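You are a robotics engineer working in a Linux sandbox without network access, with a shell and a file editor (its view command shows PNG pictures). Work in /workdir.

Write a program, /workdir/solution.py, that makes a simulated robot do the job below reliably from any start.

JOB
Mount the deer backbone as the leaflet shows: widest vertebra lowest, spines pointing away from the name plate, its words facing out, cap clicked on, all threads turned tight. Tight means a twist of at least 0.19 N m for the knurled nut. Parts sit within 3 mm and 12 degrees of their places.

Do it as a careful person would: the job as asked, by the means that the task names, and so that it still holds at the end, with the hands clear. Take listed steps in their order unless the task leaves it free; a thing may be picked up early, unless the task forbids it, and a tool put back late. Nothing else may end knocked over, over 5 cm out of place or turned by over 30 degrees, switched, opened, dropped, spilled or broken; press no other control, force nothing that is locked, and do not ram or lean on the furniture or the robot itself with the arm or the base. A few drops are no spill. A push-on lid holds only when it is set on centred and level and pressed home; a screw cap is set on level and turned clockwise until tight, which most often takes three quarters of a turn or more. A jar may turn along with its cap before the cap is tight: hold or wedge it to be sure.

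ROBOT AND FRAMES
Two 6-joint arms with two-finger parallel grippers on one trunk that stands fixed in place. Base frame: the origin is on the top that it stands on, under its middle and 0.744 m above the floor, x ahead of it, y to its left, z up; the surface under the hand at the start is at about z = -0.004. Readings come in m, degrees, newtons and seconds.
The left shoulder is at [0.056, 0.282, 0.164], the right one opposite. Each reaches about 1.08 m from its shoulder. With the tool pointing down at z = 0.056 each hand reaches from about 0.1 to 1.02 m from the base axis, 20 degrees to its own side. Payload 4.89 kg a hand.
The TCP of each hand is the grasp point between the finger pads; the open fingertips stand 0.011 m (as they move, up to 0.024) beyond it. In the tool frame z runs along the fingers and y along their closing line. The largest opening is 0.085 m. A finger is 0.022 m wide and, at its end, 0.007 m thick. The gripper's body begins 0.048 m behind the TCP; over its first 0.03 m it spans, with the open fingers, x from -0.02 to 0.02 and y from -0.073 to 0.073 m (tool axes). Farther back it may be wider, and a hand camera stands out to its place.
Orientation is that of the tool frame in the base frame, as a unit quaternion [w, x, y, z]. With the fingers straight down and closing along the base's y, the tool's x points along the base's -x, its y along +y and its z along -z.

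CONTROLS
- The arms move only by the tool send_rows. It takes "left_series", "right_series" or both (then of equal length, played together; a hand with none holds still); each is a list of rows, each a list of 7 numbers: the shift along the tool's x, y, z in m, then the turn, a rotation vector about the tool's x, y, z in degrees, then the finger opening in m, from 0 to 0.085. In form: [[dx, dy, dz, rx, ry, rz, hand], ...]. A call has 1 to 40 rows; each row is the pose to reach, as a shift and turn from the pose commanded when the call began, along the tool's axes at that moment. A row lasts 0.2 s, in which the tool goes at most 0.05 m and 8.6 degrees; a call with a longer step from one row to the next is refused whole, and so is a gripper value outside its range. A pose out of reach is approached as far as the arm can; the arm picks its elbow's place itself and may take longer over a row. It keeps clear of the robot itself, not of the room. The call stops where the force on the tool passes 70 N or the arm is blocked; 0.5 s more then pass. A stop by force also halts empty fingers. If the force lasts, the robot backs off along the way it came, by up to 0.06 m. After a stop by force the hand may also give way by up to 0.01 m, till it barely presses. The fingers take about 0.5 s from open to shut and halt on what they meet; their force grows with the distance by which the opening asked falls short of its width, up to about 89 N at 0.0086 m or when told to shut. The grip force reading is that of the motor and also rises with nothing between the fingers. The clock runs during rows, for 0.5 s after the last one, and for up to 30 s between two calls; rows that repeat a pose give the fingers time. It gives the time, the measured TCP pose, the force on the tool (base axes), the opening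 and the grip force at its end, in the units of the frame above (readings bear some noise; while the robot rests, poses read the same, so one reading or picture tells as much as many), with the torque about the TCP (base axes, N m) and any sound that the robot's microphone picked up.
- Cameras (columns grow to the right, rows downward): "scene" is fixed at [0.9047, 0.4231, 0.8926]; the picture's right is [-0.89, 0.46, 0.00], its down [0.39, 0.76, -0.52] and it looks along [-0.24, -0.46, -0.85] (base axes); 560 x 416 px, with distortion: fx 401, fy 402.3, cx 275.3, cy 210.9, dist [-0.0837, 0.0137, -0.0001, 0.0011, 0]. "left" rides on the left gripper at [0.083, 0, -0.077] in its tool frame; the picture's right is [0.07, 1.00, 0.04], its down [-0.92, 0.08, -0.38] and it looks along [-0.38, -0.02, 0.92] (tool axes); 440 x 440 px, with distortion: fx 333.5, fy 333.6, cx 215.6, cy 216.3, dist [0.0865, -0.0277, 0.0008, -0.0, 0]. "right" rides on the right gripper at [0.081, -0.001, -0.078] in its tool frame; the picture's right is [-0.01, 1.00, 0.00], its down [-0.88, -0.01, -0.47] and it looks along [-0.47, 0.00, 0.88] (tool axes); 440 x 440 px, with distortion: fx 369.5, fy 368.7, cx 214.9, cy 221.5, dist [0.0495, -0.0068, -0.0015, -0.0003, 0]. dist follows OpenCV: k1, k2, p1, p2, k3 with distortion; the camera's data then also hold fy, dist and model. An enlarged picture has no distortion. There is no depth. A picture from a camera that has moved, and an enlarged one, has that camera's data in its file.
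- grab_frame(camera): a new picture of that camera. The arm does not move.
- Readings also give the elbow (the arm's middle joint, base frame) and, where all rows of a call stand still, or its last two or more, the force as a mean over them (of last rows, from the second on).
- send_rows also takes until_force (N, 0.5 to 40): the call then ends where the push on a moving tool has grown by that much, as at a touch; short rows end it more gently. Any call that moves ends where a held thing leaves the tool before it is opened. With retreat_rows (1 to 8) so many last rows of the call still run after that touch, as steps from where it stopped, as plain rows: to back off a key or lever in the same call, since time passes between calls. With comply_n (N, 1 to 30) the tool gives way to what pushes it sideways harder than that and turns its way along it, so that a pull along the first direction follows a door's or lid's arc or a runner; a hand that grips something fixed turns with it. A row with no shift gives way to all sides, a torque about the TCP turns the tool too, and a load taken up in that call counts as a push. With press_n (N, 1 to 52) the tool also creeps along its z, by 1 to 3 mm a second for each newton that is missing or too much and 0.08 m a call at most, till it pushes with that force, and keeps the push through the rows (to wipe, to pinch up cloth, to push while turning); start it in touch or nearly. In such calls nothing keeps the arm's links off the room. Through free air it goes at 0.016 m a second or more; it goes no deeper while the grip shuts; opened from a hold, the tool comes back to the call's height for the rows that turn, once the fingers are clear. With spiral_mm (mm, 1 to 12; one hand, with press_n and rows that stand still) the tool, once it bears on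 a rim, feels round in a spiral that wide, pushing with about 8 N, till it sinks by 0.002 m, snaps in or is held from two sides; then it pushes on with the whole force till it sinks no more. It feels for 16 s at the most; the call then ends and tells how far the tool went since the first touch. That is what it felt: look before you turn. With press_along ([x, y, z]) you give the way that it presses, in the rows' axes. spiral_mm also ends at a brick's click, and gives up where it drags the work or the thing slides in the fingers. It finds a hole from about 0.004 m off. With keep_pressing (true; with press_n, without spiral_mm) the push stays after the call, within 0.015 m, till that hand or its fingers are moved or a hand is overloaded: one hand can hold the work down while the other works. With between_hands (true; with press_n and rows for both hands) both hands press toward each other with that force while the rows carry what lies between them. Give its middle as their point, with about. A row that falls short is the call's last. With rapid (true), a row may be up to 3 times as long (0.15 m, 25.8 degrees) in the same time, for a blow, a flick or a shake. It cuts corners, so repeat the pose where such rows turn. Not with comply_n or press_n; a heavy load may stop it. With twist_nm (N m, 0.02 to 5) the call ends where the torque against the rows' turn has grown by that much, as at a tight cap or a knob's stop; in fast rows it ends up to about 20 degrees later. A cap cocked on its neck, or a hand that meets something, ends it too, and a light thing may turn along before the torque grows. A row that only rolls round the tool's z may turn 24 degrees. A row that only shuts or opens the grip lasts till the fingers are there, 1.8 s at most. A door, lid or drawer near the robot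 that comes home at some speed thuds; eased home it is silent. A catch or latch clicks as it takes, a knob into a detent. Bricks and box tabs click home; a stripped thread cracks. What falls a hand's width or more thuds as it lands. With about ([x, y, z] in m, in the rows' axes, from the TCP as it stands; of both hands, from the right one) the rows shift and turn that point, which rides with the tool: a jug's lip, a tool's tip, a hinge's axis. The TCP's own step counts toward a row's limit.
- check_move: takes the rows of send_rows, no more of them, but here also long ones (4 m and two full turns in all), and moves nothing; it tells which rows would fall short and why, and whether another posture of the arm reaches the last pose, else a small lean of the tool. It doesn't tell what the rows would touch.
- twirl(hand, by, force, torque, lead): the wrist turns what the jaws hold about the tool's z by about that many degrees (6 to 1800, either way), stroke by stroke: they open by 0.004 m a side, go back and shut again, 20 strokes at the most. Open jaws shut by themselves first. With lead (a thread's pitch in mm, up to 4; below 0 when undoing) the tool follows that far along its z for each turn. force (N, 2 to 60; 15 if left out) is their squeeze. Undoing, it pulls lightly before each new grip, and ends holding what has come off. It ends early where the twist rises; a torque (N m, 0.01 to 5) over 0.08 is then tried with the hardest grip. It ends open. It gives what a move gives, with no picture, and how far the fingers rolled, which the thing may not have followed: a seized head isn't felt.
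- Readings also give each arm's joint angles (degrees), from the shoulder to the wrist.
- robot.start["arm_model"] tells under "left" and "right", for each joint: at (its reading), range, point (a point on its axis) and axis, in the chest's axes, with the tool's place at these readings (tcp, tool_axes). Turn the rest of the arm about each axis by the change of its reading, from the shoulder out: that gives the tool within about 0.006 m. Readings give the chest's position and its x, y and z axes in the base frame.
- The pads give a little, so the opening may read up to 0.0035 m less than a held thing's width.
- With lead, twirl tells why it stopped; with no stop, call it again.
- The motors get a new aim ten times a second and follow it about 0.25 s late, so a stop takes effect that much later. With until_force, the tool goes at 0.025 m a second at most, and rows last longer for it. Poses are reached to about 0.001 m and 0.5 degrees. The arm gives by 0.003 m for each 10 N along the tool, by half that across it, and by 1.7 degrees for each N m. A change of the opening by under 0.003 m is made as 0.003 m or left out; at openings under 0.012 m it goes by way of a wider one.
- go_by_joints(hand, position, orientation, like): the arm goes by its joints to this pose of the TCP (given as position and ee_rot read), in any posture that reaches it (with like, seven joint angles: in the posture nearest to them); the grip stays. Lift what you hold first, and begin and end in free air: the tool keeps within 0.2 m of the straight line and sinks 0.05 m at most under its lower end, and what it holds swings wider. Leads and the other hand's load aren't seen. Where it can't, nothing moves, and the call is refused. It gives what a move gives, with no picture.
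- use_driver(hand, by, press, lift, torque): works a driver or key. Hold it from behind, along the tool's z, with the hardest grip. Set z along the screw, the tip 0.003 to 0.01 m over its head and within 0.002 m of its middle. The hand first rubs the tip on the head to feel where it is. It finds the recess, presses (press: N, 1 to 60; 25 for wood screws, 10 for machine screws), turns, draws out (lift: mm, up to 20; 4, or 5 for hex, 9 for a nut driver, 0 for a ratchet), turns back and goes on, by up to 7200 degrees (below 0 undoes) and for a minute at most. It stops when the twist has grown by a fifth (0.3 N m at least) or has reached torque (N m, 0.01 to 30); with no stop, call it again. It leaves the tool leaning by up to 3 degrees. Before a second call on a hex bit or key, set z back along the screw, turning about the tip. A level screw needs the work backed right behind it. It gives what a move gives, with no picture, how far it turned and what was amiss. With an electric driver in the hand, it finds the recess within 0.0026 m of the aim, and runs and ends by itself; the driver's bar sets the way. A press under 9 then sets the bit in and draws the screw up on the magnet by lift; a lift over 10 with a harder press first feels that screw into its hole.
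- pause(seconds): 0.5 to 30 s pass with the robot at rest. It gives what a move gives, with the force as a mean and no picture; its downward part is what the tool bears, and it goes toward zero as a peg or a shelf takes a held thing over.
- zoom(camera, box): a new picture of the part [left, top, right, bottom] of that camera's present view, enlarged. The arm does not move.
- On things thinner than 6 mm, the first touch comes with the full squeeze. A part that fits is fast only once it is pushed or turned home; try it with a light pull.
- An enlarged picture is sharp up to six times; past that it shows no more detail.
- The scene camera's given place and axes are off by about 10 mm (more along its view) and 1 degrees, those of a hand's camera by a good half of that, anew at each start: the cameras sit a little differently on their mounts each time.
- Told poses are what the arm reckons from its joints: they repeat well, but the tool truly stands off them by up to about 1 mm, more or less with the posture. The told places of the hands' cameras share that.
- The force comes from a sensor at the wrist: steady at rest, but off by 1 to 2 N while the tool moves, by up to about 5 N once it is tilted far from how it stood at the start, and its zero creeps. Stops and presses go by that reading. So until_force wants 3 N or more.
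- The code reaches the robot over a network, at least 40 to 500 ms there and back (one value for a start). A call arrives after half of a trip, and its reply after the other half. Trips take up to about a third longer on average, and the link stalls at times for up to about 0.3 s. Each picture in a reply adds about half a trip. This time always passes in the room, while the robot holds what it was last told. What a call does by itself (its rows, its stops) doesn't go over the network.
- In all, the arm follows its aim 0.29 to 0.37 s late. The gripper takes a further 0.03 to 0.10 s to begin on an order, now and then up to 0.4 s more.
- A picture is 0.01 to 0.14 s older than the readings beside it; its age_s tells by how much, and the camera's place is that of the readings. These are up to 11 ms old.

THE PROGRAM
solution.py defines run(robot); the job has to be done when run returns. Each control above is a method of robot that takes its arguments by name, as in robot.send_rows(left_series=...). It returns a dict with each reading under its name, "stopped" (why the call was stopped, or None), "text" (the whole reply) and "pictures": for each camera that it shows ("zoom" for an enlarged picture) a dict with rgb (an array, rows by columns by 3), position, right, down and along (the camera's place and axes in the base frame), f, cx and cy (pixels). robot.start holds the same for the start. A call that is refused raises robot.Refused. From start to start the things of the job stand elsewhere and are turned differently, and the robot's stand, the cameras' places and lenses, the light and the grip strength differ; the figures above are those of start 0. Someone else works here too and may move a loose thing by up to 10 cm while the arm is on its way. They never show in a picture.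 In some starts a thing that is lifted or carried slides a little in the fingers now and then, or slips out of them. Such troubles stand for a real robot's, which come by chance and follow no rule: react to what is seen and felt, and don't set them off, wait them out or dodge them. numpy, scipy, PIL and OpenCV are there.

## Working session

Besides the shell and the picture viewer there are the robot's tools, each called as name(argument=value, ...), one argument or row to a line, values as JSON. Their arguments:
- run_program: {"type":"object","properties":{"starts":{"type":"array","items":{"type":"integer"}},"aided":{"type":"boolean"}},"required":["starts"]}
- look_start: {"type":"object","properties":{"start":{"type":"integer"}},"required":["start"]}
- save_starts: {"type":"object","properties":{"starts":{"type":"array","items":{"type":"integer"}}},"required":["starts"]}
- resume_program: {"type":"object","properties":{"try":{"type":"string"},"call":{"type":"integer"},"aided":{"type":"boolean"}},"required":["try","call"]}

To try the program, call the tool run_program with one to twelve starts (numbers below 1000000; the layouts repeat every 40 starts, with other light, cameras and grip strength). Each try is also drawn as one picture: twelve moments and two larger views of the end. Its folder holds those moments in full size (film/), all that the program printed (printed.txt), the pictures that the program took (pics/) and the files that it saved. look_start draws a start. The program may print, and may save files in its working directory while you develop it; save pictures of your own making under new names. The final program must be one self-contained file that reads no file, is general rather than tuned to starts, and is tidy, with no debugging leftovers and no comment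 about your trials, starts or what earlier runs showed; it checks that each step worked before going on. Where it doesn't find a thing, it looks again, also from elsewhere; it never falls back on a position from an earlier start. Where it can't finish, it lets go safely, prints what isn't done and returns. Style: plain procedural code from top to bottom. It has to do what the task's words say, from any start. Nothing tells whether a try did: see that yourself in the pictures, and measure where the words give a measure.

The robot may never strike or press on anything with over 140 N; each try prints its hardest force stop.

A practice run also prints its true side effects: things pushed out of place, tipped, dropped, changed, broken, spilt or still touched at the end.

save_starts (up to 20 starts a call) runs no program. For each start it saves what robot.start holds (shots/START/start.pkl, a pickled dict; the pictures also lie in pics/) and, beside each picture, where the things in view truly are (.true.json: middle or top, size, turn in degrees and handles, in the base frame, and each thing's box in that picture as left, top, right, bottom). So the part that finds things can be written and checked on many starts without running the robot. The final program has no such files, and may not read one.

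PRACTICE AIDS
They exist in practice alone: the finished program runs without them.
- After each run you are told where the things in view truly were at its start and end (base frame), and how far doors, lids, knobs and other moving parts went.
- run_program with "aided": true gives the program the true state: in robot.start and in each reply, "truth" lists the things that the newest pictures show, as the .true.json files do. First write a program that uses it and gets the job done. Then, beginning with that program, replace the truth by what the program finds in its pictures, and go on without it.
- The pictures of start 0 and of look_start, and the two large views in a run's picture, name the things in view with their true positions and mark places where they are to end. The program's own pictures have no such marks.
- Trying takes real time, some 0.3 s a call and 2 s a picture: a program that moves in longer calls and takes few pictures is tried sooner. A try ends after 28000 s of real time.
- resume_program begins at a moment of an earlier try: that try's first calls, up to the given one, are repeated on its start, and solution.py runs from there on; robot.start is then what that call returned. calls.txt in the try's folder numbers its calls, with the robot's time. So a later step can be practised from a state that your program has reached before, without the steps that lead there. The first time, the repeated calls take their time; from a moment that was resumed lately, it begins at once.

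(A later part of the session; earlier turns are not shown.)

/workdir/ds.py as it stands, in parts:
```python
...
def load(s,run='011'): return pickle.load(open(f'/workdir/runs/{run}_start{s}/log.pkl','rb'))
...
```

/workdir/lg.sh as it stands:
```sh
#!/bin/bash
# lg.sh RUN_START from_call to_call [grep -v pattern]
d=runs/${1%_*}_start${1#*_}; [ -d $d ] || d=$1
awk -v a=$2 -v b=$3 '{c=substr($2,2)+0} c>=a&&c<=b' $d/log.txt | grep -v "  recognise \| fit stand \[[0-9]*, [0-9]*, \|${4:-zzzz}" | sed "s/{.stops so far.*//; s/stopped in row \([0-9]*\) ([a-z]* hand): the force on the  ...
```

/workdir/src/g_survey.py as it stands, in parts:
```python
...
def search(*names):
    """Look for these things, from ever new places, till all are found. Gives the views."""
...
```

```bash
cd /workdir; grep -n "snap\|click\|thud\|crack" runs/018_start14/log.txt | grep -v click_cap | cut -c1-160; cat > tmp/cz.py <<'E'
import pickle,sys,numpy as np
for s in sys.argv[1:]:
    L=pickle.load(open(f'runs/{s}/log.pkl','rb'))
    print(s, L['views'][-1]['scale'])
    last=None
    for v in L['views'][-42:]:
        T={t['name']:t for t in v['truth'] or []}
        c=[t for n,t in T.items() if 'cap' in n]; n=[t for n,t in T.items() if 'nut' in n]; st=[t for n,t in T.items() if 'stand' in n]
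        if c and n:
            row=(str({k:x for k,x in c[0].items() if k not in('box','name','boxes')}), str({k:x for k,x in n[0].items() if k not in('box','name','boxes','size')}))
            if row!=last: print(v['n'],round(v['t']),v['tag'],*row)
            last=row
E
python tmp/cz.py 018_start14 018_start8 018_start50 018_start11 | cut -c1-260
```

```text
170:  293.1 c95        . l 1  <276.7 -21.8 201.5 y104.4 l179.7> g66.0/66.8 G 0.1 F [0.2, -0.6, -0.5] Q 0.0 thud  
237:  343.0 c123       . l 1  <263.5 -25.1 201.0 y134.7 l179.7> g36.9/37.2 G 0.0 F [-0.2, -0.5, 0.4] Q 0.0 thud  
299:  390.4 c146       . l 1  <276.4 -17.8 201.2 y105.0 l179.4> g66.9/66.8 G 0.1 F [0.4, -0.2, 0.2] Q 0.02 thud  
366:  443.1 c174       . l 1  <263.4 -25.0 200.7 y131.4 l179.5> g36.9/37.2 G 0.1 F [0.5, -0.3, 0.4] Q 0.01 thud  
439:  505.7 c206       . l 1  <277.7 -21.6 236.9 y105.0 l179.8> g67.8/67.6 G 0.1 F [-0.1, -0.3, -0.5] Q 0.0 thud  
018_start14 0.9715764296776475
159 854 line_up/measure_stand {'centre': [0.217, 0.169, 0.006], 'size': [0.014, 0.014, 0.018], 'yaw': -158.0, 'tilt': 90, 'foot_top_z': [-0.002, 0.015]} {'centre': [0.4, 0.016, 0.006], 'yaw': 113.0, 'tilt': 0, 'foot_top_z': [-0.001, 0.013]}
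166 913 line_up/measure_hold {'centre': [0.217, 0.169, 0.006], 'size': [0.014, 0.014, 0.018], 'yaw': -158.0, 'tilt': 90, 'foot_top_z': [-0.002, 0.015]} {'centre': [0.282, -0.045, 0.264], 'yaw': 99.0, 'tilt': 1, 'foot_top_z': [0.257, 0.271]}
169 932 thread/measure_hold {'centre': [0.217, 0.169, 0.006], 'size': [0.014, 0.014, 0.018], 'yaw': -158.0, 'tilt': 90, 'foot_top_z': [-0.002, 0.015]} {'centre': [0.264, -0.025, 0.23], 'yaw': 99.0, 'tilt': 0, 'foot_top_z': [0.223, 0.236]}
170 936 try_mounting/is_seated {'centre': [0.217, 0.169, 0.006], 'size': [0.014, 0.014, 0.018], 'yaw': -158.0, 'tilt': 90, 'foot_top_z': [-0.002, 0.015]} {'centre': [0.263, -0.025, 0.227], 'yaw': 99.0, 'tilt': 0, 'foot_top_z': [0.221, 0.234]}
173 1102 tighten_nut/measure_nut {'centre': [0.217, 0.169, 0.006], 'size': [0.014, 0.014, 0.018], 'yaw': -158.0, 'tilt': 90, 'foot_top_z': [-0.002, 0.015]} {'centre': [0.26, -0.023, 0.222], 'yaw': 89.0, 'tilt': 0, 'foot_top_z': [0.215, 0.229]}
179 1139 line_up/measure_hold {'centre': [0.261, -0.022, 0.268], 'size': [0.014, 0.014, 0.018], 'yaw': 106.0, 'tilt': 0, 'foot_top_z': [0.259, 0.277]} {'centre': [0.26, -0.023, 0.222], 'yaw': 89.0, 'tilt': 0, 'foot_top_z': [0.215, 0.229]}
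181 1159 try_mounting/is_seated {'centre': [0.261, -0.023, 0.245], 'size': [0.014, 0.014, 0.018], 'yaw': 108.0, 'tilt': 0, 'foot_top_z': [0.236, 0.254]} {'centre': [0.26, -0.023, 0.222], 'yaw': 89.0, 'tilt': 0, 'foot_top_z': [0.215, 0.229]}
185 1198 hover_over_rod/measure_stand {'centre': [0.261, -0.023, 0.244], 'size': [0.014, 0.014, 0.018], 'yaw': 108.0, 'tilt': 0, 'foot_top_z': [0.235, 0.253]} {'centre': [0.261, -0.023, 0.222], 'yaw': 89.0, 'tilt': 0, 'foot_top_z': [0.215, 0.229]}
188 1232 hover_over_rod/measure_stand {'centre': [0.261, -0.024, 0.244], 'size': [0.014, 0.014, 0.018], 'yaw': 107.0, 'tilt': 0, 'foot_top_z': [0.235, 0.253]} {'centre': [0.261, -0.024, 0.222], 'yaw': 89.0, 'tilt': 0, 'foot_top_z': [0.215, 0.229]}
191 1276 try_mounting/look_closely {'centre': [0.256, -0.022, 0.244], 'size': [0.014, 0.014, 0.018], 'yaw': 111.0, 'tilt': 0, 'foot_top_z': [0.235, 0.253]} {'centre': [0.256, -0.022, 0.222], 'yaw': 89.0, 'tilt': 0, 'foot_top_z': [0.215, 0.229]}
197 1319 thread/measure_hold {'centre': [0.257, -0.022, 0.244], 'size': [0.014, 0.014, 0.018], 'yaw': 111.0, 'tilt': 0, 'foot_top_z': [0.235, 0.253]} {'centre': [0.256, -0.022, 0.222], 'yaw': 89.0, 'tilt': 0, 'foot_top_z': [0.215, 0.229]}
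018_start8 0.9387756494919919
182 1145 tighten_nut/measure_nut {'centre': [0.24, 0.212, 0.012], 'size': [0.014, 0.014, 0.018], 'yaw': 68.0, 'tilt': 90, 'foot_top_z': [0.004, 0.02]} {'centre': [0.28, 0.072, 0.221], 'yaw': 12.0, 'tilt': 0, 'foot_top_z': [0.215, 0.228]}
194 1362 pick_up/measure_hold {'centre': [0.204, 0.155, 0.012], 'size': [0.014, 0.014, 0.018], 'yaw': 71.0, 'tilt': 87, 'foot_top_z': [0.002, 0.022]} {'centre': [0.28, 0.072, 0.221], 'yaw': 12.0, 'tilt': 0, 'foot_top_z': [0.215, 0.228]}
203 1453 line_up/measure_hold {'centre': [0.28, 0.073, 0.264], 'size': [0.014, 0.014, 0.018], 'yaw': -4.0, 'tilt': 2, 'foot_top_z': [0.255, 0.274]} {'centre': [0.28, 0.072, 0.221], 'yaw': 12.0, 'tilt': 0, 'foot_top_z': [0.215, 0.228]}
205 1466 line_up/measure_hold {'centre': [0.28, 0.07, 0.265], 'size': [0.014, 0.014, 0.018], 'yaw': -4.0, 'tilt': 0, 'foot_top_z': [0.256, 0.274]} {'centre': [0.28, 0.072, 0.221], 'yaw': 12.0, 'tilt': 0, 'foot_top_z': [0.215, 0.228]}
207 1488 try_mounting/is_seated {'centre': [0.28, 0.071, 0.244], 'size': [0.014, 0.014, 0.018], 'yaw': -3.0, 'tilt': 0, 'foot_top_z': [0.235, 0.252]} {'centre': [0.28, 0.071, 0.221], 'yaw': 12.0, 'tilt': 0, 'foot_top_z': [0.215, 0.228]}
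211 1517 click_cap/is_seated {'centre': [0.28, 0.071, 0.242], 'size': [0.014, 0.014, 0.018], 'yaw': -4.0, 'tilt': 0, 'foot_top_z': [0.234, 0.251]} {'centre': [0.28, 0.071, 0.221], 'yaw': 12.0, 'tilt': 0, 'foot_top_z': [0.215, 0.228]}
018_start50 0.9850742634114206
207 1123 try_mounting/is_seated {'centre': [0.553, 0.193, 0.011], 'size': [0.015, 0.015, 0.018], 'yaw': 88.0, 'tilt': 90, 'foot_top_z': [0.003, 0.02]} {'centre': [0.41, -0.002, 0.011], 'yaw': -132.0, 'tilt': 0, 'foot_top_z': [0.004, 0.018]}
211 1162 try_mounting/search {'centre': [0.553, 0.193, 0.011], 'size': [0.015, 0.015, 0.018], 'yaw': 88.0, 'tilt': 90, 'foot_top_z': [0.003, 0.02]} {'centre': [0.409, -0.001, 0.011], 'yaw': -128.0, 'tilt': 0, 'foot_top_z': [0.004, 0.018]}
217 1203 line_up/measure_hold {'centre': [0.553, 0.193, 0.011], 'size': [0.015, 0.015, 0.018], 'yaw': 88.0, 'tilt': 90, 'foot_top_z': [0.003, 0.02]} {'centre': [0.596, -0.111, 0.274], 'yaw': -161.0, 'tilt': 0, 'foot_top_z': [0.267, 0.28]}
218 1203 line_up/measure_stand {'centre': [0.553, 0.193, 0.011], 'size': [0.015, 0.015, 0.018], 'yaw': 88.0, 'tilt': 90, 'foot_top_z': [0.003, 0.02]} {'centre': [0.596, -0.111, 0.273], 'yaw': -161.0, 'tilt': 0, 'foot_top_z': [0.266, 0.28]}
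220 1222 thread/measure_hold {'centre': [0.553, 0.193, 0.011], 'size': [0.015, 0.015, 0.018], 'yaw': 88.0, 'tilt': 90, 'foot_top_z': [0.003, 0.02]} {'centre': [0.568, -0.116, 0.237], 'yaw': -160.0, 'tilt': 0, 'foot_top_z': [0.23, 0.244]}
221 1226 try_mounting/is_seated {'centre': [0.553, 0.193, 0.011], 'size': [0.015, 0.015, 0.018], 'yaw': 88.0, 'tilt': 90, 'foot_top_z': [0.003, 0.02]} {'centre': [0.568, -0.116, 0.235], 'yaw': -158.0, 'tilt': 0, 'foot_top_z': [0.228, 0.241]}
224 1361 tighten_nut/measure_nut {'centre': [0.553, 0.193, 0.011], 'size': [0.015, 0.015, 0.018], 'yaw': 88.0, 'tilt': 90, 'foot_top_z': [0.003, 0.02]} {'centre': [0.568, -0.116, 0.231], 'yaw': 75.0, 'tilt': 0, 'foot_top_z': [0.224, 0.237]}
230 1410 line_up/measure_hold {'centre': [0.568, -0.114, 0.276], 'size': [0.015, 0.015, 0.018], 'yaw': -126.0, 'tilt': 0, 'foot_top_z': [0.267, 0.285]} {'centre': [0.568, -0.116, 0.231], 'yaw': 75.0, 'tilt': 0, 'foot_top_z': [0.224, 0.237]}
232 1429 try_mounting/is_seated {'centre': [0.569, -0.116, 0.254], 'size': [0.015, 0.015, 0.018], 'yaw': -124.0, 'tilt': 0, 'foot_top_z': [0.245, 0.263]} {'centre': [0.568, -0.116, 0.231], 'yaw': 75.0, 'tilt': 0, 'foot_top_z': [0.224, 0.237]}
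236 1457 click_cap/is_seated {'centre': [0.569, -0.116, 0.253], 'size': [0.015, 0.015, 0.018], 'yaw': -124.0, 'tilt': 0, 'foot_top_z': [0.244, 0.262]} {'centre': [0.568, -0.116, 0.231], 'yaw': 75.0, 'tilt': 0, 'foot_top_z': [0.224, 0.237]}
239 1474 pick_up/measure_hold {'centre': [0.569, -0.115, 0.253], 'size': [0.015, 0.015, 0.018], 'yaw': -124.0, 'tilt': 0, 'foot_top_z': [0.244, 0.262]} {'centre': [0.569, -0.115, 0.231], 'yaw': 75.0, 'tilt': 0, 'foot_top_z': [0.224, 0.237]}
243 1497 thread/measure_hold {'centre': [0.569, -0.114, 0.253], 'size': [0.015, 0.015, 0.018], 'yaw': -125.0, 'tilt': 0, 'foot_top_z': [0.244, 0.262]} {'centre': [0.569, -0.114, 0.231], 'yaw': 75.0, 'tilt': 0, 'foot_top_z': [0.224, 0.237]}
018_start11 0.947241050504165
167 887 thread/measure_hold {'centre': [0.552, 0.306, 0.011], 'size': [0.014, 0.014, 0.018], 'yaw': 136.0, 'tilt': 90, 'foot_top_z': [0.003, 0.019]} {'centre': [0.516, 0.051, 0.011], 'yaw': 71.0, 'tilt': 0, 'foot_top_z': [0.004, 0.017]}
172 934 line_up/measure_hold {'centre': [0.552, 0.306, 0.011], 'size': [0.014, 0.014, 0.018], 'yaw': 136.0, 'tilt': 90, 'foot_top_z': [0.003, 0.019]} {'centre': [0.572, -0.059, 0.263], 'yaw': 156.0, 'tilt': 0, 'foot_top_z': [0.257, 0.27]}
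173 934 line_up/measure_stand {'centre': [0.552, 0.306, 0.011], 'size': [0.014, 0.014, 0.018], 'yaw': 136.0, 'tilt': 90, 'foot_top_z': [0.003, 0.019]} {'centre': [0.572, -0.059, 0.264], 'yaw': 156.0, 'tilt': 0, 'foot_top_z': [0.257, 0.27]}
174 934 line_up/measure_stand {'centre': [0.552, 0.306, 0.011], 'size': [0.014, 0.014, 0.018], 'yaw': 136.0, 'tilt': 90, 'foot_top_z': [0.003, 0.019]} {'centre': [0.572, -0.059, 0.263], 'yaw': 156.0, 'tilt': 0, 'foot_top_z': [0.257, 0.27]}
175 947 thread/measure_hold {'centre': [0.552, 0.306, 0.011], 'size': [0.014, 0.014, 0.018], 'yaw': 136.0, 'tilt': 90, 'foot_top_z': [0.003, 0.019]} {'centre': [0.547, -0.047, 0.229], 'yaw': 156.0, 'tilt': 0, 'foot_top_z': [0.222, 0.236]}
176 951 try_mounting/is_seated {'centre': [0.552, 0.306, 0.011], 'size': [0.014, 0.014, 0.018], 'yaw': 136.0, 'tilt': 90, 'foot_top_z': [0.003, 0.019]} {'centre': [0.548, -0.047, 0.226], 'yaw': 156.0, 'tilt': 0, 'foot_top_z': [0.219, 0.232]}
179 1144 hover_over_rod/search {'centre': [0.552, 0.306, 0.011], 'size': [0.014, 0.014, 0.018], 'yaw': 136.0, 'tilt': 90, 'foot_top_z': [0.003, 0.019]} {'centre': [0.549, -0.046, 0.222], 'yaw': 125.0, 'tilt': 0, 'foot_top_z': [0.215, 0.228]}
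183 1215 tighten_nut/measure_nut {'centre': [0.552, 0.306, 0.011], 'size': [0.014, 0.014, 0.018], 'yaw': 136.0, 'tilt': 90, 'foot_top_z': [0.003, 0.019]} {'centre': [0.548, -0.045, 0.222], 'yaw': 53.0, 'tilt': 0, 'foot_top_z': [0.215, 0.228]}
190 1256 line_up/measure_hold {'centre': [0.549, -0.046, 0.266], 'size': [0.014, 0.014, 0.018], 'yaw': 157.0, 'tilt': 0, 'foot_top_z': [0.257, 0.275]} {'centre': [0.548, -0.045, 0.222], 'yaw': 53.0, 'tilt': 0, 'foot_top_z': [0.215, 0.228]}
192 1273 try_mounting/is_seated {'centre': [0.549, -0.046, 0.244], 'size': [0.014, 0.014, 0.018], 'yaw': 157.0, 'tilt': 0, 'foot_top_z': [0.236, 0.253]} {'centre': [0.549, -0.046, 0.222], 'yaw': 53.0, 'tilt': 0, 'foot_top_z': [0.215, 0.228]}
196 1298 click_cap/is_seated {'centre': [0.549, -0.046, 0.243], 'size': [0.014, 0.014, 0.018], 'yaw': 157.0, 'tilt': 0, 'foot_top_z': [0.234, 0.252]} {'centre': [0.549, -0.046, 0.222], 'yaw': 53.0, 'tilt': 0, 'foot_top_z': [0.215, 0.228]}
```

```bash
cd /workdir; ./lg.sh 018_14 563 583 "fit \|measure_hold" | cut -c1-100; grep -n "^52[4-8]" runs/018_start14/calls.txt | cut -c1-200; echo; grep -n "TROUBLE\|try_mounting [a-z]" runs/018_start9/log.txt | grep -v "= try" | cut -c1-120 | head -12
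```

```text
 1238.0 c563 . l 3 <263.7 -22.3 286.9 y130.3 l179.8> g0.0/0.0 G 66.1 F [-0.4, 0.1, 0.2] Q 0.0 
 1241.1 c564 . l 14 {u4} <263.9 -22.1 277.3 y130.3 l179.8> g0.0/0.0 G 66.8 F [-0.2, -0.4, 1.0] Q 0.0
 1241.1 c564 bear_down left 58 0.2000 0.0120
 1242.4 c565 . l 1 <264.0 -22.2 276.9 y130.3 l179.7> g0.0/0.0 G 66.3 F [-0.3, -0.3, 4.0] Q 0.02 
 1243.7 c566 . l 1 <264.4 -22.5 276.6 y130.3 l179.5> g0.0/0.0 G 66.0 F [0.2, -0.4, 8.4] Q 0.02 
 1245.1 c567 . l 1 <264.1 -22.6 276.4 y130.3 l179.5> g0.0/0.0 G 66.3 F [0.6, -0.6, 11.1] Q 0.02 
 1246.4 c568 . l 1 <263.9 -22.7 276.3 y130.3 l179.4> g0.0/0.0 G 66.2 F [0.4, -0.8, 15.6] Q 0.02 
 1248.0 c569 . l 1 <264.7 -22.3 276.1 y130.3 l179.3> g0.0/0.0 G 66.1 F [1.1, 0.0, 20.0] Q 0.01 
 1249.3 c570 . l 1 <264.9 -22.7 275.6 y130.3 l179.3> g0.0/0.0 G 65.5 F [0.8, 1.2, 24.1] Q 0.01 
 1250.6 c571 . l 1 <265.7 -23.4 275.2 y130.3 l179.0> g0.0/0.0 G 65.9 F [2.5, -1.1, 26.7] Q 0.03 
 1251.9 c572 . l 1 <266.0 -23.2 274.8 y130.3 l178.8> g0.0/0.0 G 66.1 F [4.5, 0.1, 30.8] Q 0.02 
 1253.2 c573 . l 1 <266.6 -23.7 274.5 y130.3 l178.8> g0.0/0.0 G 65.8 F [5.0, -1.0, 34.8] Q 0.03 
 1254.5 c574 . l 1 <267.1 -23.6 274.3 y130.3 l178.5> g0.0/0.0 G 66.0 F [6.5, -1.7, 37.4] Q 0.03 
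 1255.8 c575 . l 1 <267.5 -23.4 273.4 y130.3 l178.5> g0.0/0.0 G 65.9 F [7.3, 0.0, 42.3] Q 0.03 
 1257.2 c576 . l 1 <267.9 -24.2 272.9 y130.5 l178.4> g0.0/0.0 G 65.5 F [9.2, -2.2, 44.3] Q 0.02 
 1258.5 c577 . l 1 <268.0 -24.2 271.5 y130.5 l178.4> g0.0/0.0 G 65.4 F [8.7, -2.1, 45.6] Q 0.03 
 1259.8 c578 . l 1 <267.5 -23.8 271.0 y130.3 l178.4> g0.0/0.0 G 65.8 F [7.1, -1.5, 49.3] Q 0.01 
 1261.1 c579 . l 1 <267.6 -24.0 271.0 y130.3 l178.5> g0.0/0.0 G 66.0 F [6.0, 1.1, 54.8] Q 0.0 
 1262.4 c580 . l 1 <267.4 -23.7 271.0 y130.3 l178.4> g0.0/0.0 G 66.5 F [7.5, 1.2, 58.8] Q -0.01 
 1262.4 c580 = bear_down None
 1262.4 c580 bear_down left 15 0.2000 0.0020
 1262.4 c580 = bear_down None
 1265.1 c581 . l 8 <264.0 -21.9 305.2 y130.3 l179.8> g0.0/0.0 G 65.6 F [-0.3, -0.4, -0.8] Q -0.02 
 1266.8 c582 . l 1 <264.0 -22.0 305.1 y130.3 l179.8> g85.0/84.8 G 0.1 F [-0.1, 0.0, -0.9] Q -0.02 
 1266.8 c582 = click_cap None
 1266.8 c582 try_mounting name plate
 1266.8 c582 make_plan name plate
 1266.8 c582 = make_plan {cost=1.0871 hand=left grasp={g} spin=0}
 1266.8 c582 look_closely left name plate -123.8005
 1271.5 c583 . r 11 <359.8 -286.7 384.0 y179.4 l179.7> g36.9/36.4 G 0.1 F [-0.6, -0.1, -0.7] Q 0.01 
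524:524 1181.2 s send_rows
525:525 1182.5 s send_rows
526:526 1183.7 s send_rows
527:527 1185.3 s send_rows
528:528 1186.6 s send_rows

124:  264.7 c72  try_mounting vertebra 1
206:  360.7 c124 try_mounting cork disc 1
274:  412.6 c153 try_mounting vertebra 2
340:  472.4 c180 try_mounting cork disc 2
414:  538.5 c216   TROUBLE the cork disc 2 is not seen in its place
415:  538.5 c216 try_mounting cork disc 2
721:  929.9 c380     TROUBLE not found: cork disc 2
722:  929.9 c380   TROUBLE not found: cork disc 2
723:  929.9 c380 try_mounting cork disc 2
1030: 1488.0 c546     TROUBLE not found: cork disc 2
1031: 1488.0 c546   TROUBLE not found: cork disc 2
1032: 1488.0 c546 try_mounting cork disc 2
```

```bash
cd /workdir; ls runs | awk -F_ '{print $1}' | sort -u | tr '\n' ' '; grep -l "snap" runs/01[2-7]*/log.txt runs/0*/printed.txt 2>/dev/null; ./lg.sh 018_9 196 216 "zzz" | cut -c1-170
```

```text
001 003 004 005 006 007 008 009 010 011 012 013 014 015 016 017 018 runs/016_start0/log.txt
runs/016_start13/log.txt
runs/016_start4/log.txt
runs/016_start7/log.txt
 502.1 c196 . l 2 <438.5 87.9 288.5 y158.4 l180.0> g19.7/24.4 G 45.8 F [1.0, 0.1, -0.4] Q -0.02 
 503.6 c197 . l 2 <438.4 88.0 279.2 y158.9 l180.0> g19.7/24.4 G 45.7 F [0.5, 0.5, -0.2] Q -0.01 
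 504.8 c198 . l 1 <438.3 88.0 279.3 y158.9 l180.0> g19.7/24.4 G 45.7 F [0.5, 0.5, 0.0] Q -0.01 
 506.1 c199 . l 1 <438.3 88.0 279.2 y158.9 l180.0> g19.7/24.4 G 45.6 F [0.0, 0.1, -0.1] Q -0.01 
 507.3 c200 . l 1 <438.2 87.0 279.2 y158.9 l180.0> g19.7/24.4 G 45.5 F [0.3, 0.4, -0.1] Q 0.01 
 509.6 c201 . l 1 <438.2 87.0 279.2 y158.9 l180.0> g19.7/24.4 G 45.5 F [0.3, 0.0, -0.3] Q 0.01 
 510.9 c202 . l 1 <438.5 88.3 279.1 y158.9 l180.0> g19.7/24.4 G 45.6 F [0.3, 0.0, -0.7] Q 0.01 
 514.1 c203 . l 11 {u3.5} <438.9 87.5 271.4 y158.9 l180.0> g19.7/24.4 G 45.4 F [0.6, 0.3, 0.8] Q 0.0 
 517.3 c204 . l 20 {u6} <438.2 87.2 245.7 y158.9 l180.0> g19.7/24.4 G 46.1 F [1.0, 1.0, 1.3] Q -0.01 STOP 11
 517.3 c204 measure_hold left cork disc 2 <0.5 0.3 21.4 y120.9 l179.9>
 517.3 c205 fit cork disc 2 [104] <0.5 0.3 21.4 y120.9 l179.9> -> <0.7 0.0 21.0 y121.1 l179.0> [0.61]
 517.3 c205 fit cork disc 2 [104] <0.7 0.0 21.0 y121.1 l179.0> -> <0.8 0.0 21.0 y121.1 l179.0> [0.61]
 517.3 c205 fit cork disc 2 [104] <0.8 -0.0 21.0 y120.9 l179.9> -> <0.6 -0.0 21.1 y120.4 l179.9> [0.61]
 517.3 c205 = measure_hold <0.6 -0.0 21.1 y120.4 l179.9>
 519.5 c206 . l 1 <438.1 87.1 245.8 y158.9 l180.0> g37.7/37.7 G 0.1 F [0.9, 0.7, 1.0] Q -0.01 
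 519.5 c206 measure_hold left cork disc 2 <0.6 -0.0 21.1 y120.4 l179.9>
 519.5 c207 fit cork disc 2 [105] <0.6 -0.0 21.1 y120.4 l179.9> -> <1.0 1.3 24.0 y121.1 l162.5> [0.27]
 519.5 c207 fit cork disc 2 [105] <1.0 1.3 24.0 y121.1 l162.5> -> <0.7 1.8 24.0 y121.5 l152.7> [0.69]
 519.5 c207 = measure_hold <0.7 1.8 24.0 y121.5 l152.7>
 519.5 c207 = thread True
 521.8 c208 . l 3 <438.3 87.3 297.1 y158.9 l180.0> g37.7/37.7 G 0.1 F [1.0, -0.1, -0.7] Q -0.04 
 521.8 c208 = insert None
 521.8 c208 is_seated left cork disc 2
 521.8 c209 fit cork disc 2 [106] <438.0 88.1 98.2 y-122.1 l0.0> -> <435.6 88.5 101.8 y-122.4 l0.3> [0.31]
 524.9 c210 . l 6 <361.1 124.5 223.9 y162.9 l152.0> g37.7/37.7 G 0.1 F [2.8, 0.1, -0.2] Q -0.1 
 524.9 c211 fit cork disc 2 [107] <438.0 88.1 98.2 y-122.1 l0.0> -> <437.6 88.8 93.1 y-122.3 l0.5> [0.31]
 527.7 c212 . r 4 <361.4 -286.1 384.9 y-161.8 l179.9> g68.6/69.3 G 0.0 F [-0.1, 0.0, -0.4] Q 0.03 
 530.8 c213 . l 10 <367.7 40.0 223.9 y-137.3 l152.0> g37.7/38.0 G 0.4 F [0.6, 0.8, -2.0] Q -0.05 
 530.8 c214 fit cork disc 2 [108] <438.0 88.1 98.2 y-122.1 l0.0> -> <437.3 88.1 94.0 y-122.0 l1.1> [0.3]
 538.5 c215 . l 28 <474.2 165.2 223.6 y72.8 l152.0> g37.7/38.0 G 0.1 F [0.3, 0.0, 1.9] Q -0.01 
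 538.5 c216 fit cork disc 2 [109] <438.0 88.1 98.2 y-122.1 l0.0> -> <438.4 88.5 92.8 y-122.7 l1.7> [0.29]
 538.5 c216 = is_seated False
 538.5 c216 TROUBLE the cork disc 2 is not seen in its place
 538.5 c216 try_mounting cork disc 2
 538.5 c216 search cork disc 2
```

```bash
cd /workdir; cat > tmp/th.py <<'E'
import re,sys,glob
for d in sorted(glob.glob('runs/01[6789]_start*')+glob.glob('runs/02*_start*')):
    if len(sys.argv)>1 and not any(a in d for a in sys.argv[1:]): continue
    try: L=open(d+'/log.txt').read().split('\n')
    except: continue
    out=[]
    for i,l in enumerate(L):
        m=re.search(r'  thread (\w+) (.*?) \{.*<([-\d.]+) ([-\d.]+) ([-\d.]+) y[^>]*>$',l)
        if m:
            z0=float(m[5]); s=''
            for k in L[i+1:]:
                if '= thread' in k: s+='' if 'True' in k else '!F'; break
                if 'TROUBLE' in k: s+='!T'; break
                if 'until_force' in k:
                    z=float(re.search(r'<[-\d.]+ [-\d.]+ ([-\d.]+)',k)[1])
                    if 'stopped' in k: s+=f'S{z0-z:.0f}'
            out.append(m[2][0]+m[2][-1]+(':'+s if s else ''))
    if out: print(d[5:],' '.join(out))
E
python tmp/th.py; grep -c "" runs/016_start*/log.txt; grep -B6 -A2 "snap" runs/016_start0/log.txt | cut -c1-140
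```

```text
017_start45 ne:S7
017_start46 ne:S7
017_start48 ne:S-1!F ne:S0!F ne:S-1!F ne:S-0!F ne:S-0!F ne:S1!F ne:S0!F ne:S7
017_start49 ne:S7
017_start52 ne:S-1!F ne:S7
017_start54 ne:S7
017_start55 ne:S-1!F ne:S7
017_start59 ne:S7
018_start11 v1:S30 c1 v2 c2 v3 c3 v4 c4 v5 c5 v6 nt cp ne:S7
018_start14 v1 c1 v2 c2 v3:S31 c3 v4 c4 v5 c5 v6 nt cp ne:S7
018_start50 v1 c1 v2 c2 v3:S2!F v3:S2!F v3:S2!F v3:S30 c3 v4:S2!F v4 c4 v5:S30 c5 v6:S2!F v6:S30 nt cp ne:S6
018_start8 v1 c1 v2 c2 v3 c3 v4 c4 v5 c5 v6 nt cp:S2!F cp ne:S7
018_start9 v1:S32 c1 v2 c2:S31
runs/016_start0/log.txt:2617
runs/016_start13/log.txt:1283
runs/016_start2/log.txt:737
runs/016_start3/log.txt:1285
runs/016_start4/log.txt:1135
runs/016_start7/log.txt:1188
  858.0 c586       fit cap [175] <9.1 0.5 19.6 y91.7 l90.0> -> <12.5 0.6 15.9 y91.7 l86.9> [0.22]
  858.0 c586       fit cap [175] <12.5 0.6 15.9 y91.7 l86.9> -> <13.5 0.7 14.8 y91.8 l86.5> [0.22]
  858.0 c586       TROUBLE the cap is not between the fingers
  858.0 c586     TROUBLE the cap is not between the fingers
  858.0 c586   set_aside left cap {pose=<0.0 20.5 8.4 y26.6 l90.0> width=0.0146 gap=0.0276 cost=0.8000 final=True}
  858.0 c586     set_down left cap {pose=<0.0 20.5 8.4 y26.6 l90.0> width=0.0146 gap=0.0276 cost=0.8000 final=True} <8.4 -0.0 20.5 y90.0 l90
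  859.9 c587       . l 17  <473.0 -19.7 258.6 y162.4 l94.5> g9.6/14.4 G 40.1 F [-11.1, 0.2, 4.5] Q 0.67 snap stopped in row 4 (left hand): t
  859.9 c587       TROUBLE stopped in row 4 (left hand): the force on the tool passed its limit at 104 N (the readings are from after the st
  859.9 c587     TROUBLE stopped in row 4 (left hand): the force on the tool passed its limit at 104 N (the readings are from after the stop
```

```bash
cd /workdir; cat > tmp/th2.py <<'E'
import re,sys,glob,numpy as np
for d in sorted(glob.glob('runs/018_start*')):
    try: L=open(d+'/log.txt').read().split('\n')
    except: continue
    for i,l in enumerate(L):
        m=re.search(r'  thread (\w+) (.*?) \{.*<([-\d.]+) ([-\d.]+) ([-\d.]+) y([-\d.]+)[^>]*>$',l)
        if m and m[2][0] in 'vc':
            g=np.array([float(m[k]) for k in (3,4,5)]); rows=[]
            for k in L[i+1:]:
                if '= thread' in k or 'TROUBLE' in k: break
                q=re.search(r' \. [lr] \d+ (.*?)<([-\d.]+) ([-\d.]+) ([-\d.]+).*F \[(.*?)\]',k)
                if q: rows.append((np.array([float(q[j]) for j in (2,3,4)])-g, np.array(eval(q[5])), 'until' in k, 'stopped' in k))
            f0=[r for r in rows[:[r[2] for r in rows].index(True)]][-1][1]
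            if any(r[3] for r in rows) or '50' in d:
                print(d[9:],m[2][0]+m[2][-1],g[:2],m[6],' | '.join(f"{r[0].round(1).tolist()} F{(r[1]-f0).round(1).tolist()}{'S'*r[3]}" for r in rows if r[2]))
E
python tmp/th2.py
```

```text
start11 v1 [534.6 -47.6] -85.6 [-0.2, 0.4, -6.1] F[-0.4, -0.1, -0.3] | [-0.2, 0.0, -29.7] F[-0.3, -0.3, -0.9]S
start14 v3 [277.6 -21.3] 105.1 [-0.4, -0.3, -5.6] F[-0.1, 0.3, 0.6] | [0.1, -0.3, -30.9] F[0.2, 0.7, 0.1]S
start50 v1 [ 564.7 -103. ] -167.0 [0.0, 0.4, -6.0] F[-0.7, -0.5, 0.0] | [-0.1, 0.0, -65.8] F[-0.1, -0.2, -0.3]
start50 c1 [ 568.2 -116.2] -161.2 [-0.2, -0.2, -5.8] F[0.3, 0.5, 0.4] | [-0.2, -0.1, -63.9] F[0.5, 0.3, 0.2]
start50 v2 [ 566.2 -101.9] -164.6 [0.0, -0.1, -5.8] F[-0.3, 0.0, 0.2] | [-0.1, -0.1, -67.6] F[-0.4, -0.3, 2.4]
start50 c2 [ 566.8 -116.2] 148.7 [0.0, 0.2, -5.7] F[0.0, -0.6, 0.4] | [-0.1, 0.0, -63.8] F[-0.4, -0.9, 0.6]
start50 v3 [ 563.3 -102.1] -171.2 [-0.1, 0.3, -1.6] F[0.3, -0.4, 0.7]S
start50 v3 [ 563.1 -101.9] -171.2 [-0.2, 0.5, -2.0] F[-0.5, -0.1, 0.4]S
start50 v3 [ 563.  -100.7] -171.3 [0.0, 0.1, -1.7] F[0.6, -0.7, 0.7]S
start50 v3 [ 563.5 -103.6] -171.3 [0.0, 0.2, -6.1] F[-0.3, 0.5, 0.2] | [-0.2, 0.4, -29.8] F[-0.9, 0.3, 0.6]S
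start50 c3 [ 567.7 -116.4] 153.0 [-0.1, -0.3, -5.8] F[0.0, 0.4, 0.0] | [-0.5, -0.3, -63.5] F[-0.1, 0.1, 0.1]
start50 v4 [ 566.7 -101.1] -165.3 [0.1, -0.4, -2.0] F[-0.9, -0.2, 0.5]S
start50 v4 [ 566.4 -101.2] -165.1 [0.2, -0.2, -5.9] F[-0.1, -0.3, 0.2] | [-0.3, 0.3, -67.0] F[0.1, 0.0, -0.1]
start50 c4 [ 567.5 -116.5] 148.9 [0.1, 0.1, -5.8] F[-0.7, -0.8, -0.1] | [-0.3, 0.1, -63.8] F[-0.4, -0.4, -0.1]
start50 v5 [ 565.7 -101. ] -167.1 [0.1, 0.6, -6.1] F[-0.2, -0.3, 0.8] | [-0.6, 0.3, -30.4] F[-1.2, -0.8, 0.9]S
start50 c5 [ 567.8 -116.3] 152.6 [-0.1, 0.2, -6.0] F[-0.4, 0.4, 0.2] | [0.2, 0.1, -54.7] F[-0.3, 0.7, -0.1]
start50 v6 [ 565.6 -100.5] -167.7 [0.3, 0.0, -2.1] F[-0.7, 0.2, 0.1]S
start50 v6 [ 565.8 -100.6] -167.7 [0.0, 0.1, -5.8] F[-0.3, 0.2, -0.1] | [-0.7, -0.1, -30.5] F[-1.3, -0.2, 0.7]S
start50 cp [ 554.9 -129.2] -3.9 [-0.1, -0.5, -6.1] F[0.0, -0.3, 0.2] | [-0.1, -0.2, -8.7] F[-0.8, -1.2, 0.8]
start8 cp [292.8  53.9] -60.4 [-0.4, 0.4, -2.5] F[-0.5, -0.1, -0.2]S
start9 v1 [448.1  77.6] -122.3 [0.0, 0.0, -5.2] F[0.0, -0.4, 0.8] | [0.2, 0.1, -32.0] F[0.1, 0.1, 0.7]S
start9 c2 [438.3  87.6] 158.8 [0.6, -0.1, -5.4] F[0.3, 0.3, 1.5] | [-0.1, -0.4, -31.1] F[0.7, 1.0, 2.0]S
```

```bash
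cd /workdir; grep -n "bear_down left 18\|tighten_nut" runs/018_start11/log.txt | cut -c1-80; ./lg.sh 018_11 478 590 "fit \|measure_\|recognise" | awk '{ $3="";$4=""; print }' | sed 's/ l179[.0-9]*>/>/; s/<54[0-9.]* -4[0-9.]* /</' | cut -c1-100 | awk 'NR<42 || (NR>=42 && NR%3==0)'
```

```text
969:  950.6 c442 tighten_nut
1011: 1051.4 c479   bear_down left 18 -0.2000 0.0030
1072: 1142.3 c538   = tighten_nut None cpu 1.8
1073: 1142.3 c538 tighten_nut
1098: 1177.3 c554   bear_down left 18 -0.1000 0.0030
1129: 1215.3 c581   = tighten_nut None cpu 4.4
1050.1 c478   15 <241.6 y-48.4> g35.1/35.6 G 0.0 F [-0.8, -0.1, -0.2] Q 0.0
1051.4 c479   1 <241.7 y-48.5> g18.1/25.2 G 23.5 F [-0.5, -0.3, -0.4] Q 0.01
1051.4 c479   18 -0.2000 0.0030
1052.8 c480   1 <241.7 y-48.5> g18.1/25.2 G 23.4 F [-1.3, 0.2, 3.9] Q 0.0
1053.9 c481   1 <241.7 y-48.5> g18.1/25.2 G 23.8 F [-2.2, 0.9, 7.9] Q 0.02
1055.0 c482   1 <241.7 y-48.5> g18.1/25.2 G 23.6 F [-2.5, 1.5, 11.8] Q 0.01
1056.2 c483   1 <241.5 y-48.5> g18.1/25.2 G 23.2 F [-3.0, 1.4, 15.4] Q -0.02
1057.4 c484   1 <240.9 y-48.6> g18.1/25.2 G 24.4 F [-2.9, 1.5, 16.5] Q -0.02
1058.5 c485   1 <240.5 y-48.6> g18.1/25.2 G 24.1 F [-2.9, 1.8, 17.4] Q -0.03
1058.5 c485   None
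1060.1 c486   3 <239.5 y-54.1> g18.1/25.2 G 22.7 F [0.2, -0.4, 14.8] Q 0.13
1061.7 c487   3 <239.3 y-59.9> g18.1/25.2 G 23.1 F [1.0, -0.9, 13.1] Q 0.16
1063.3 c488   3 <239.0 y-65.9> g18.1/25.6 G 23.0 F [-2.0, 0.7, 13.7] Q 0.18
1064.8 c489   3 <237.9 y-72.3> g18.1/25.6 G 23.2 F [0.8, -0.5, 11.9] Q -0.01
1066.3 c490   3 <237.8 y-78.0> g18.1/25.6 G 23.5 F [0.5, -0.5, 11.2] Q 0.03
1068.0 c491   3 <237.4 y-84.3> g18.1/25.6 G 24.7 F [0.8, -2.0, 10.9] Q 0.04
1069.5 c492   3 <237.2 y-90.0> g18.1/25.6 G 23.5 F [-1.9, 1.2, 10.4] Q 0.04
1071.1 c493   3 <237.2 y-96.3> g18.1/25.6 G 23.5 F [-1.8, 1.0, 9.9] Q 0.04
1072.8 c494   3 <237.2 y-102.0> g18.1/25.6 G 24.0 F [-1.7, 1.2, 9.4] Q 0.05
1074.5 c495   3 <237.1 y-108.0> g18.1/25.6 G 23.6 F [-1.6, 1.3, 9.3] Q 0.04
1076.2 c496   3 <237.1 y-114.2> g18.1/25.6 G 23.9 F [-1.3, 1.8, 9.9] Q 0.04
1077.8 c497   3 <237.1 y-120.1> g18.1/25.6 G 23.6 F [-1.1, 1.0, 10.8] Q 0.04
1079.5 c498   3 <237.0 y-126.0> g18.1/25.6 G 24.0 F [-1.8, 1.6, 9.1] Q 0.04
1081.0 c499   3 <237.0 y-132.4> g18.1/25.6 G 23.1 F [-1.5, 0.8, 10.4] Q 0.05
1082.6 c500   3 <237.0 y-138.3> g18.1/25.6 G 23.9 F [-2.0, 1.6, 10.0] Q 0.05
1084.1 c501   3 <237.0 y-144.4> g18.1/25.6 G 23.6 F [-2.4, 2.0, 10.9] Q 0.05
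1085.6 c502   3 <236.9 y-150.2 l180.0> g18.1/25.6 G 23.4 F [-1.6, 2.1, 9.5] Q 0.04
1087.2 c503   3 <236.9 y-156.1 l180.0> g18.1/25.6 G 24.0 F [-1.9, 1.1, 10.2] Q 0.04
1088.6 c504   3 <236.9 y-162.1> g18.1/25.6 G 23.9 F [-1.3, 1.3, 9.7] Q 0.05
1090.2 c505   3 <236.8 y-168.2 l180.0> g18.1/25.6 G 24.0 F [-1.2, 1.9, 10.8] Q 0.07
1091.8 c506   3 <236.3 y-174.0> g18.1/25.6 G 24.5 F [-1.1, 1.2, 9.0] Q 0.04
1093.3 c507   3 <236.2 y180.0 l180.0> g18.1/25.6 G 23.9 F [-0.3, 0.8, 7.7] Q 0.08
1095.0 c508   3 <236.2 y174.0> g18.1/25.6 G 24.4 F [-0.7, 0.7, 7.9] Q 0.05
1096.6 c509   3 <236.2 y167.8> g18.1/25.6 G 24.6 F [-0.5, 1.5, 8.1] Q 0.05
1098.1 c510   3 <235.9 y161.7 l180.0> g18.1/26.0 G 24.5 F [-1.4, 1.0, 7.3] Q 0.05
1100.0 c511   3 <235.9 y155.8> g18.1/26.0 G 24.4 F [-1.2, 1.2, 8.7] Q 0.06
1101.5 c512   3 <235.9 y150.0> g18.1/26.0 G 24.0 F [-1.8, 0.8, 9.2] Q 0.05
1103.0 c513   3 <235.8 y143.6 l180.0> g18.1/26.0 G 24.8 F [-1.0, 1.7, 8.0] Q 0.05
1104.5 c514   3 <235.1 y137.8> g18.1/26.0 G 23.8 F [-0.7, 0.7, 6.3] Q 0.08
1106.1 c515   3 <235.1 y132.0> g18.1/26.0 G 24.6 F [-0.9, 0.6, 6.2] Q 0.07
1107.7 c516   3 <235.1 y125.9> g18.1/26.0 G 24.2 F [-1.1, -0.3, 5.9] Q 0.14
1109.6 c517   3 <235.0 y119.7> g18.1/26.0 G 23.8 F [2.7, -1.9, 6.1] Q 0.0
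1114.2 c520   3 <234.6 y101.9> g18.1/25.6 G 23.9 F [-1.4, 0.0, 6.1] Q 0.08
1118.7 c523   3 <234.7 y83.9> g18.1/25.2 G 22.6 F [0.3, -1.1, 5.9] Q 0.11
1123.5 c526   3 <234.7 y66.2> g18.1/25.2 G 23.0 F [-0.7, 0.9, 6.7] Q 0.14
1128.1 c529   3 <234.5 y48.2> g18.1/24.8 G 22.8 F [-0.3, -0.5, 6.8] Q 0.21
1132.7 c532   3 <234.5 y30.3> g18.1/25.2 G 22.5 F [-0.8, 0.5, 6.0] Q 0.21
1137.2 c535   3 <234.7 y18.4> g18.1/25.2 G 22.6 F [-0.7, 0.9, 6.5] Q -0.05
1142.3 c538   3 <287.2 y18.5> g46.1/46.4 G 0.2 F [0.3, 0.2, -0.7] Q -0.02
1142.3 c538   0.0450 -164.0000
1144.2 c540   [0.5472, -0.0464, 0.0051] [stand]
1152.6 c542   5 <387.9 -425.2 384.4 y-136.6> g69.2/69.2 G 0.1 F [0.5, -0.3, -0.1] Q 0.03
1162.7 c546   left
1169.5 c549   1 <242.4 y-48.7> g35.1/35.6 G 0.1 F [-0.7, -0.1, 0.1] Q 0.01
1173.8 c552   1 <242.5 y-48.9> g35.1/34.8 G 0.1 F [-1.3, 0.2, -0.3] Q -0.01
1177.3 c554   18 -0.1000 0.0030
1180.6 c557   1 <242.6 y-47.8> g18.1/25.6 G 29.3 F [-2.5, 2.6, 12.4] Q 0.02
1182.8 c559   None
1187.3 c562   3 <238.4 y-65.6> g18.1/25.6 G 29.0 F [-1.0, 0.8, 8.7] Q 0.1
1191.8 c565   3 <237.3 y-83.8> g18.1/25.2 G 28.2 F [2.3, -1.6, 5.6] Q 0.08
1196.4 c568   3 <236.8 y-101.7> g18.1/25.2 G 27.7 F [-1.1, 0.7, 6.6] Q 0.1
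1201.1 c571   3 <236.8 y-119.6> g18.1/25.2 G 27.6 F [-1.0, 0.9, 6.4] Q 0.11
1205.7 c574   3 <236.8 y-137.7> g18.1/25.2 G 27.9 F [-0.8, 0.2, 6.1] Q 0.09
1210.3 c577   3 <236.7 y-144.8> g18.1/25.2 G 27.6 F [-0.8, 0.1, 6.0] Q -0.03
1215.3 c580   3 <287.6 y-144.8> g46.1/46.0 G 0.1 F [-0.6, 0.2, -0.7] Q -0.02
1215.3 c581  
1218.0 c584   None
1218.0 c584   {}
1218.0 c584   cap 0
1230.6 c587   <544.6 -75.3 5.1 y88.2 l0.0>
1230.6 c587   {cost=1.1791 hand=left grasp={g} spin=40}
1240.4 c590   4 <552.2 307.8 67.9 y46.0> g26.8/27.6 G 0.1 F [0.1, -0.1, 0.0] Q 0.01
```

```bash
cd /workdir; cat > tmp/gg.py <<'E'
import re,glob,numpy as np
seen={}
for d in sorted(glob.glob('runs/0*_start*')):
    try: T=open(d+'/log.txt').read()
    except: continue
    r=np.array([[float(x) for x in m] for m in re.findall(r' g([\d.]+)/([\d.]+) G ([\d.]+)',T)])
    if len(r)==0: continue
    sq=r[(r[:,1]-r[:,0]>3.5)&(r[:,1]-r[:,0]<6)&(r[:,0]>5)]
    z=r[(r[:,0]==0)&(r[:,2]>5)]
    if len(sq): seen[int(d.split('start')[1])]=f"{np.median(sq[:,2]/(sq[:,1]-sq[:,0])):.1f}" + (f"/{z[:,2].max():.0f}" if len(z) else '')
print(seen)
E
python tmp/gg.py; for r in 018_8 018_50 016_0 016_4 016_7 016_13 016_3; do echo == $r; d=runs/${r%_*}_start${r#*_}; n=$(grep -n "torque grew" $d/log.txt | head -1 | cut -d: -f1); sed -n "$n,$((n+30))p" $d/log.txt | grep " \. [lr] 3 " | sed 's/.* \([-0-9.]*\) y\([-0-9.]*\) .* G \([0-9.]*\) F \[.*, \(.*\)\] Q \([-0-9.]*\).*/z\1 F\4 Q\5;/' | tr '\n' ' '; echo; done
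```

```text
{0: '6.8/84', 13: '5.4/47', 2: '5.1', 3: '4.2/53', 4: '7.0/54', 7: '4.3/36', 45: '8.1/70', 46: '9.5', 48: '3.2', 49: '4.1', 52: '5.5', 54: '7.4', 55: '3.9', 59: '5.6', 11: '3.5/26', 14: '6.6/67', 50: '6.0/72', 8: '5.7/71', 9: '9.6'}
== 018_8
z241.2 F17.2 Q0.13; z241.1 F17.4 Q0.16; z241.0 F16.6 Q0.14; z240.9 F17.0 Q0.2; z240.8 F17.3 Q0.21; z240.8 F17.1 Q0.28; z240.7 F17.5 Q0.27; z240.7 F15.5 Q-0.07; z240.8 F0.5 Q0.04; z286.7 F-0.5 Q-0.01; 
== 018_50
z250.7 F14.5 Q0.15; z250.5 F14.9 Q0.23; z250.3 F14.3 Q0.19; z250.2 F14.3 Q0.32; z250.2 F14.9 Q0.24; z250.1 F13.4 Q0.41; z250.0 F13.7 Q0.37; z250.0 F11.7 Q-0.08; z250.1 F-0.5 Q0.05; z296.3 F-1.3 Q0.02; 
== 016_0
z254.4 F17.0 Q0.24; z254.4 F17.4 Q0.25; z254.4 F17.9 Q0.34; z254.4 F18.1 Q0.31; z254.4 F18.1 Q-0.14; z254.4 F1.4 Q-0.06; z299.7 F-0.7 Q0.02; 
== 016_4
z290.5 F-0.2 Q0.0; z291.9 F0.1 Q-0.02; z270.9 F0.6 Q-0.02; z246.1 F0.3 Q-0.01; z246.1 F19.3 Q0.23; z245.8 F18.5 Q0.28; 
== 016_7
z256.0 F13.9 Q0.15; z255.7 F11.0 Q0.25; z255.5 F11.1 Q0.26; z254.9 F11.4 Q0.28; z254.6 F8.6 Q0.28; z254.1 F7.5 Q0.21; z253.4 F6.2 Q0.17; z253.0 F6.8 Q0.05; z252.9 F5.2 Q0.06; z252.9 F4.8 Q0.08; z252.9 F4.8 Q0.08; z252.9 F4.8 Q0.06; z252.6 F5.1 Q0.06; z252.6 F4.9 Q0.07; z252.6 F5.0 Q0.06; z252.6 F4.9 Q0.07; z252.6 F5.2 Q0.08; z252.6 F4.8 Q0.07; z252.6 F5.0 Q0.07; z252.5 F5.1 Q0.08; z252.5 F5.1 Q0.07; 
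== 016_13
z250.8 F18.8 Q0.1; z250.8 F16.0 Q0.12; z250.7 F16.9 Q0.2; z250.6 F18.1 Q0.16; z250.6 F16.9 Q0.3; z250.5 F16.7 Q0.27; z250.6 F17.0 Q0.33; z250.5 F16.6 Q0.32; z250.5 F15.6 Q-0.18; z250.5 F-0.4 Q-0.1; z296.4 F-1.2 Q-0.01; 
== 016_3
z249.5 F18.7 Q0.17; z249.3 F18.4 Q0.2; z249.2 F18.6 Q0.23; z248.9 F17.9 Q0.21; z248.0 F15.3 Q0.24; z247.2 F15.3 Q0.21; z246.8 F14.9 Q0.08; z246.8 F14.8 Q0.06; z246.7 F14.6 Q0.08; z246.6 F14.4 Q0.06; z246.6 F12.3 Q0.06; z246.6 F12.1 Q0.1; z246.5 F12.2 Q0.09; z246.5 F12.8 Q0.07; z246.5 F13.1 Q0.06; z246.5 F13.2 Q0.09; z246.4 F12.6 Q0.09; z246.4 F13.0 Q0.09; z246.3 F12.5 Q0.09; 
```

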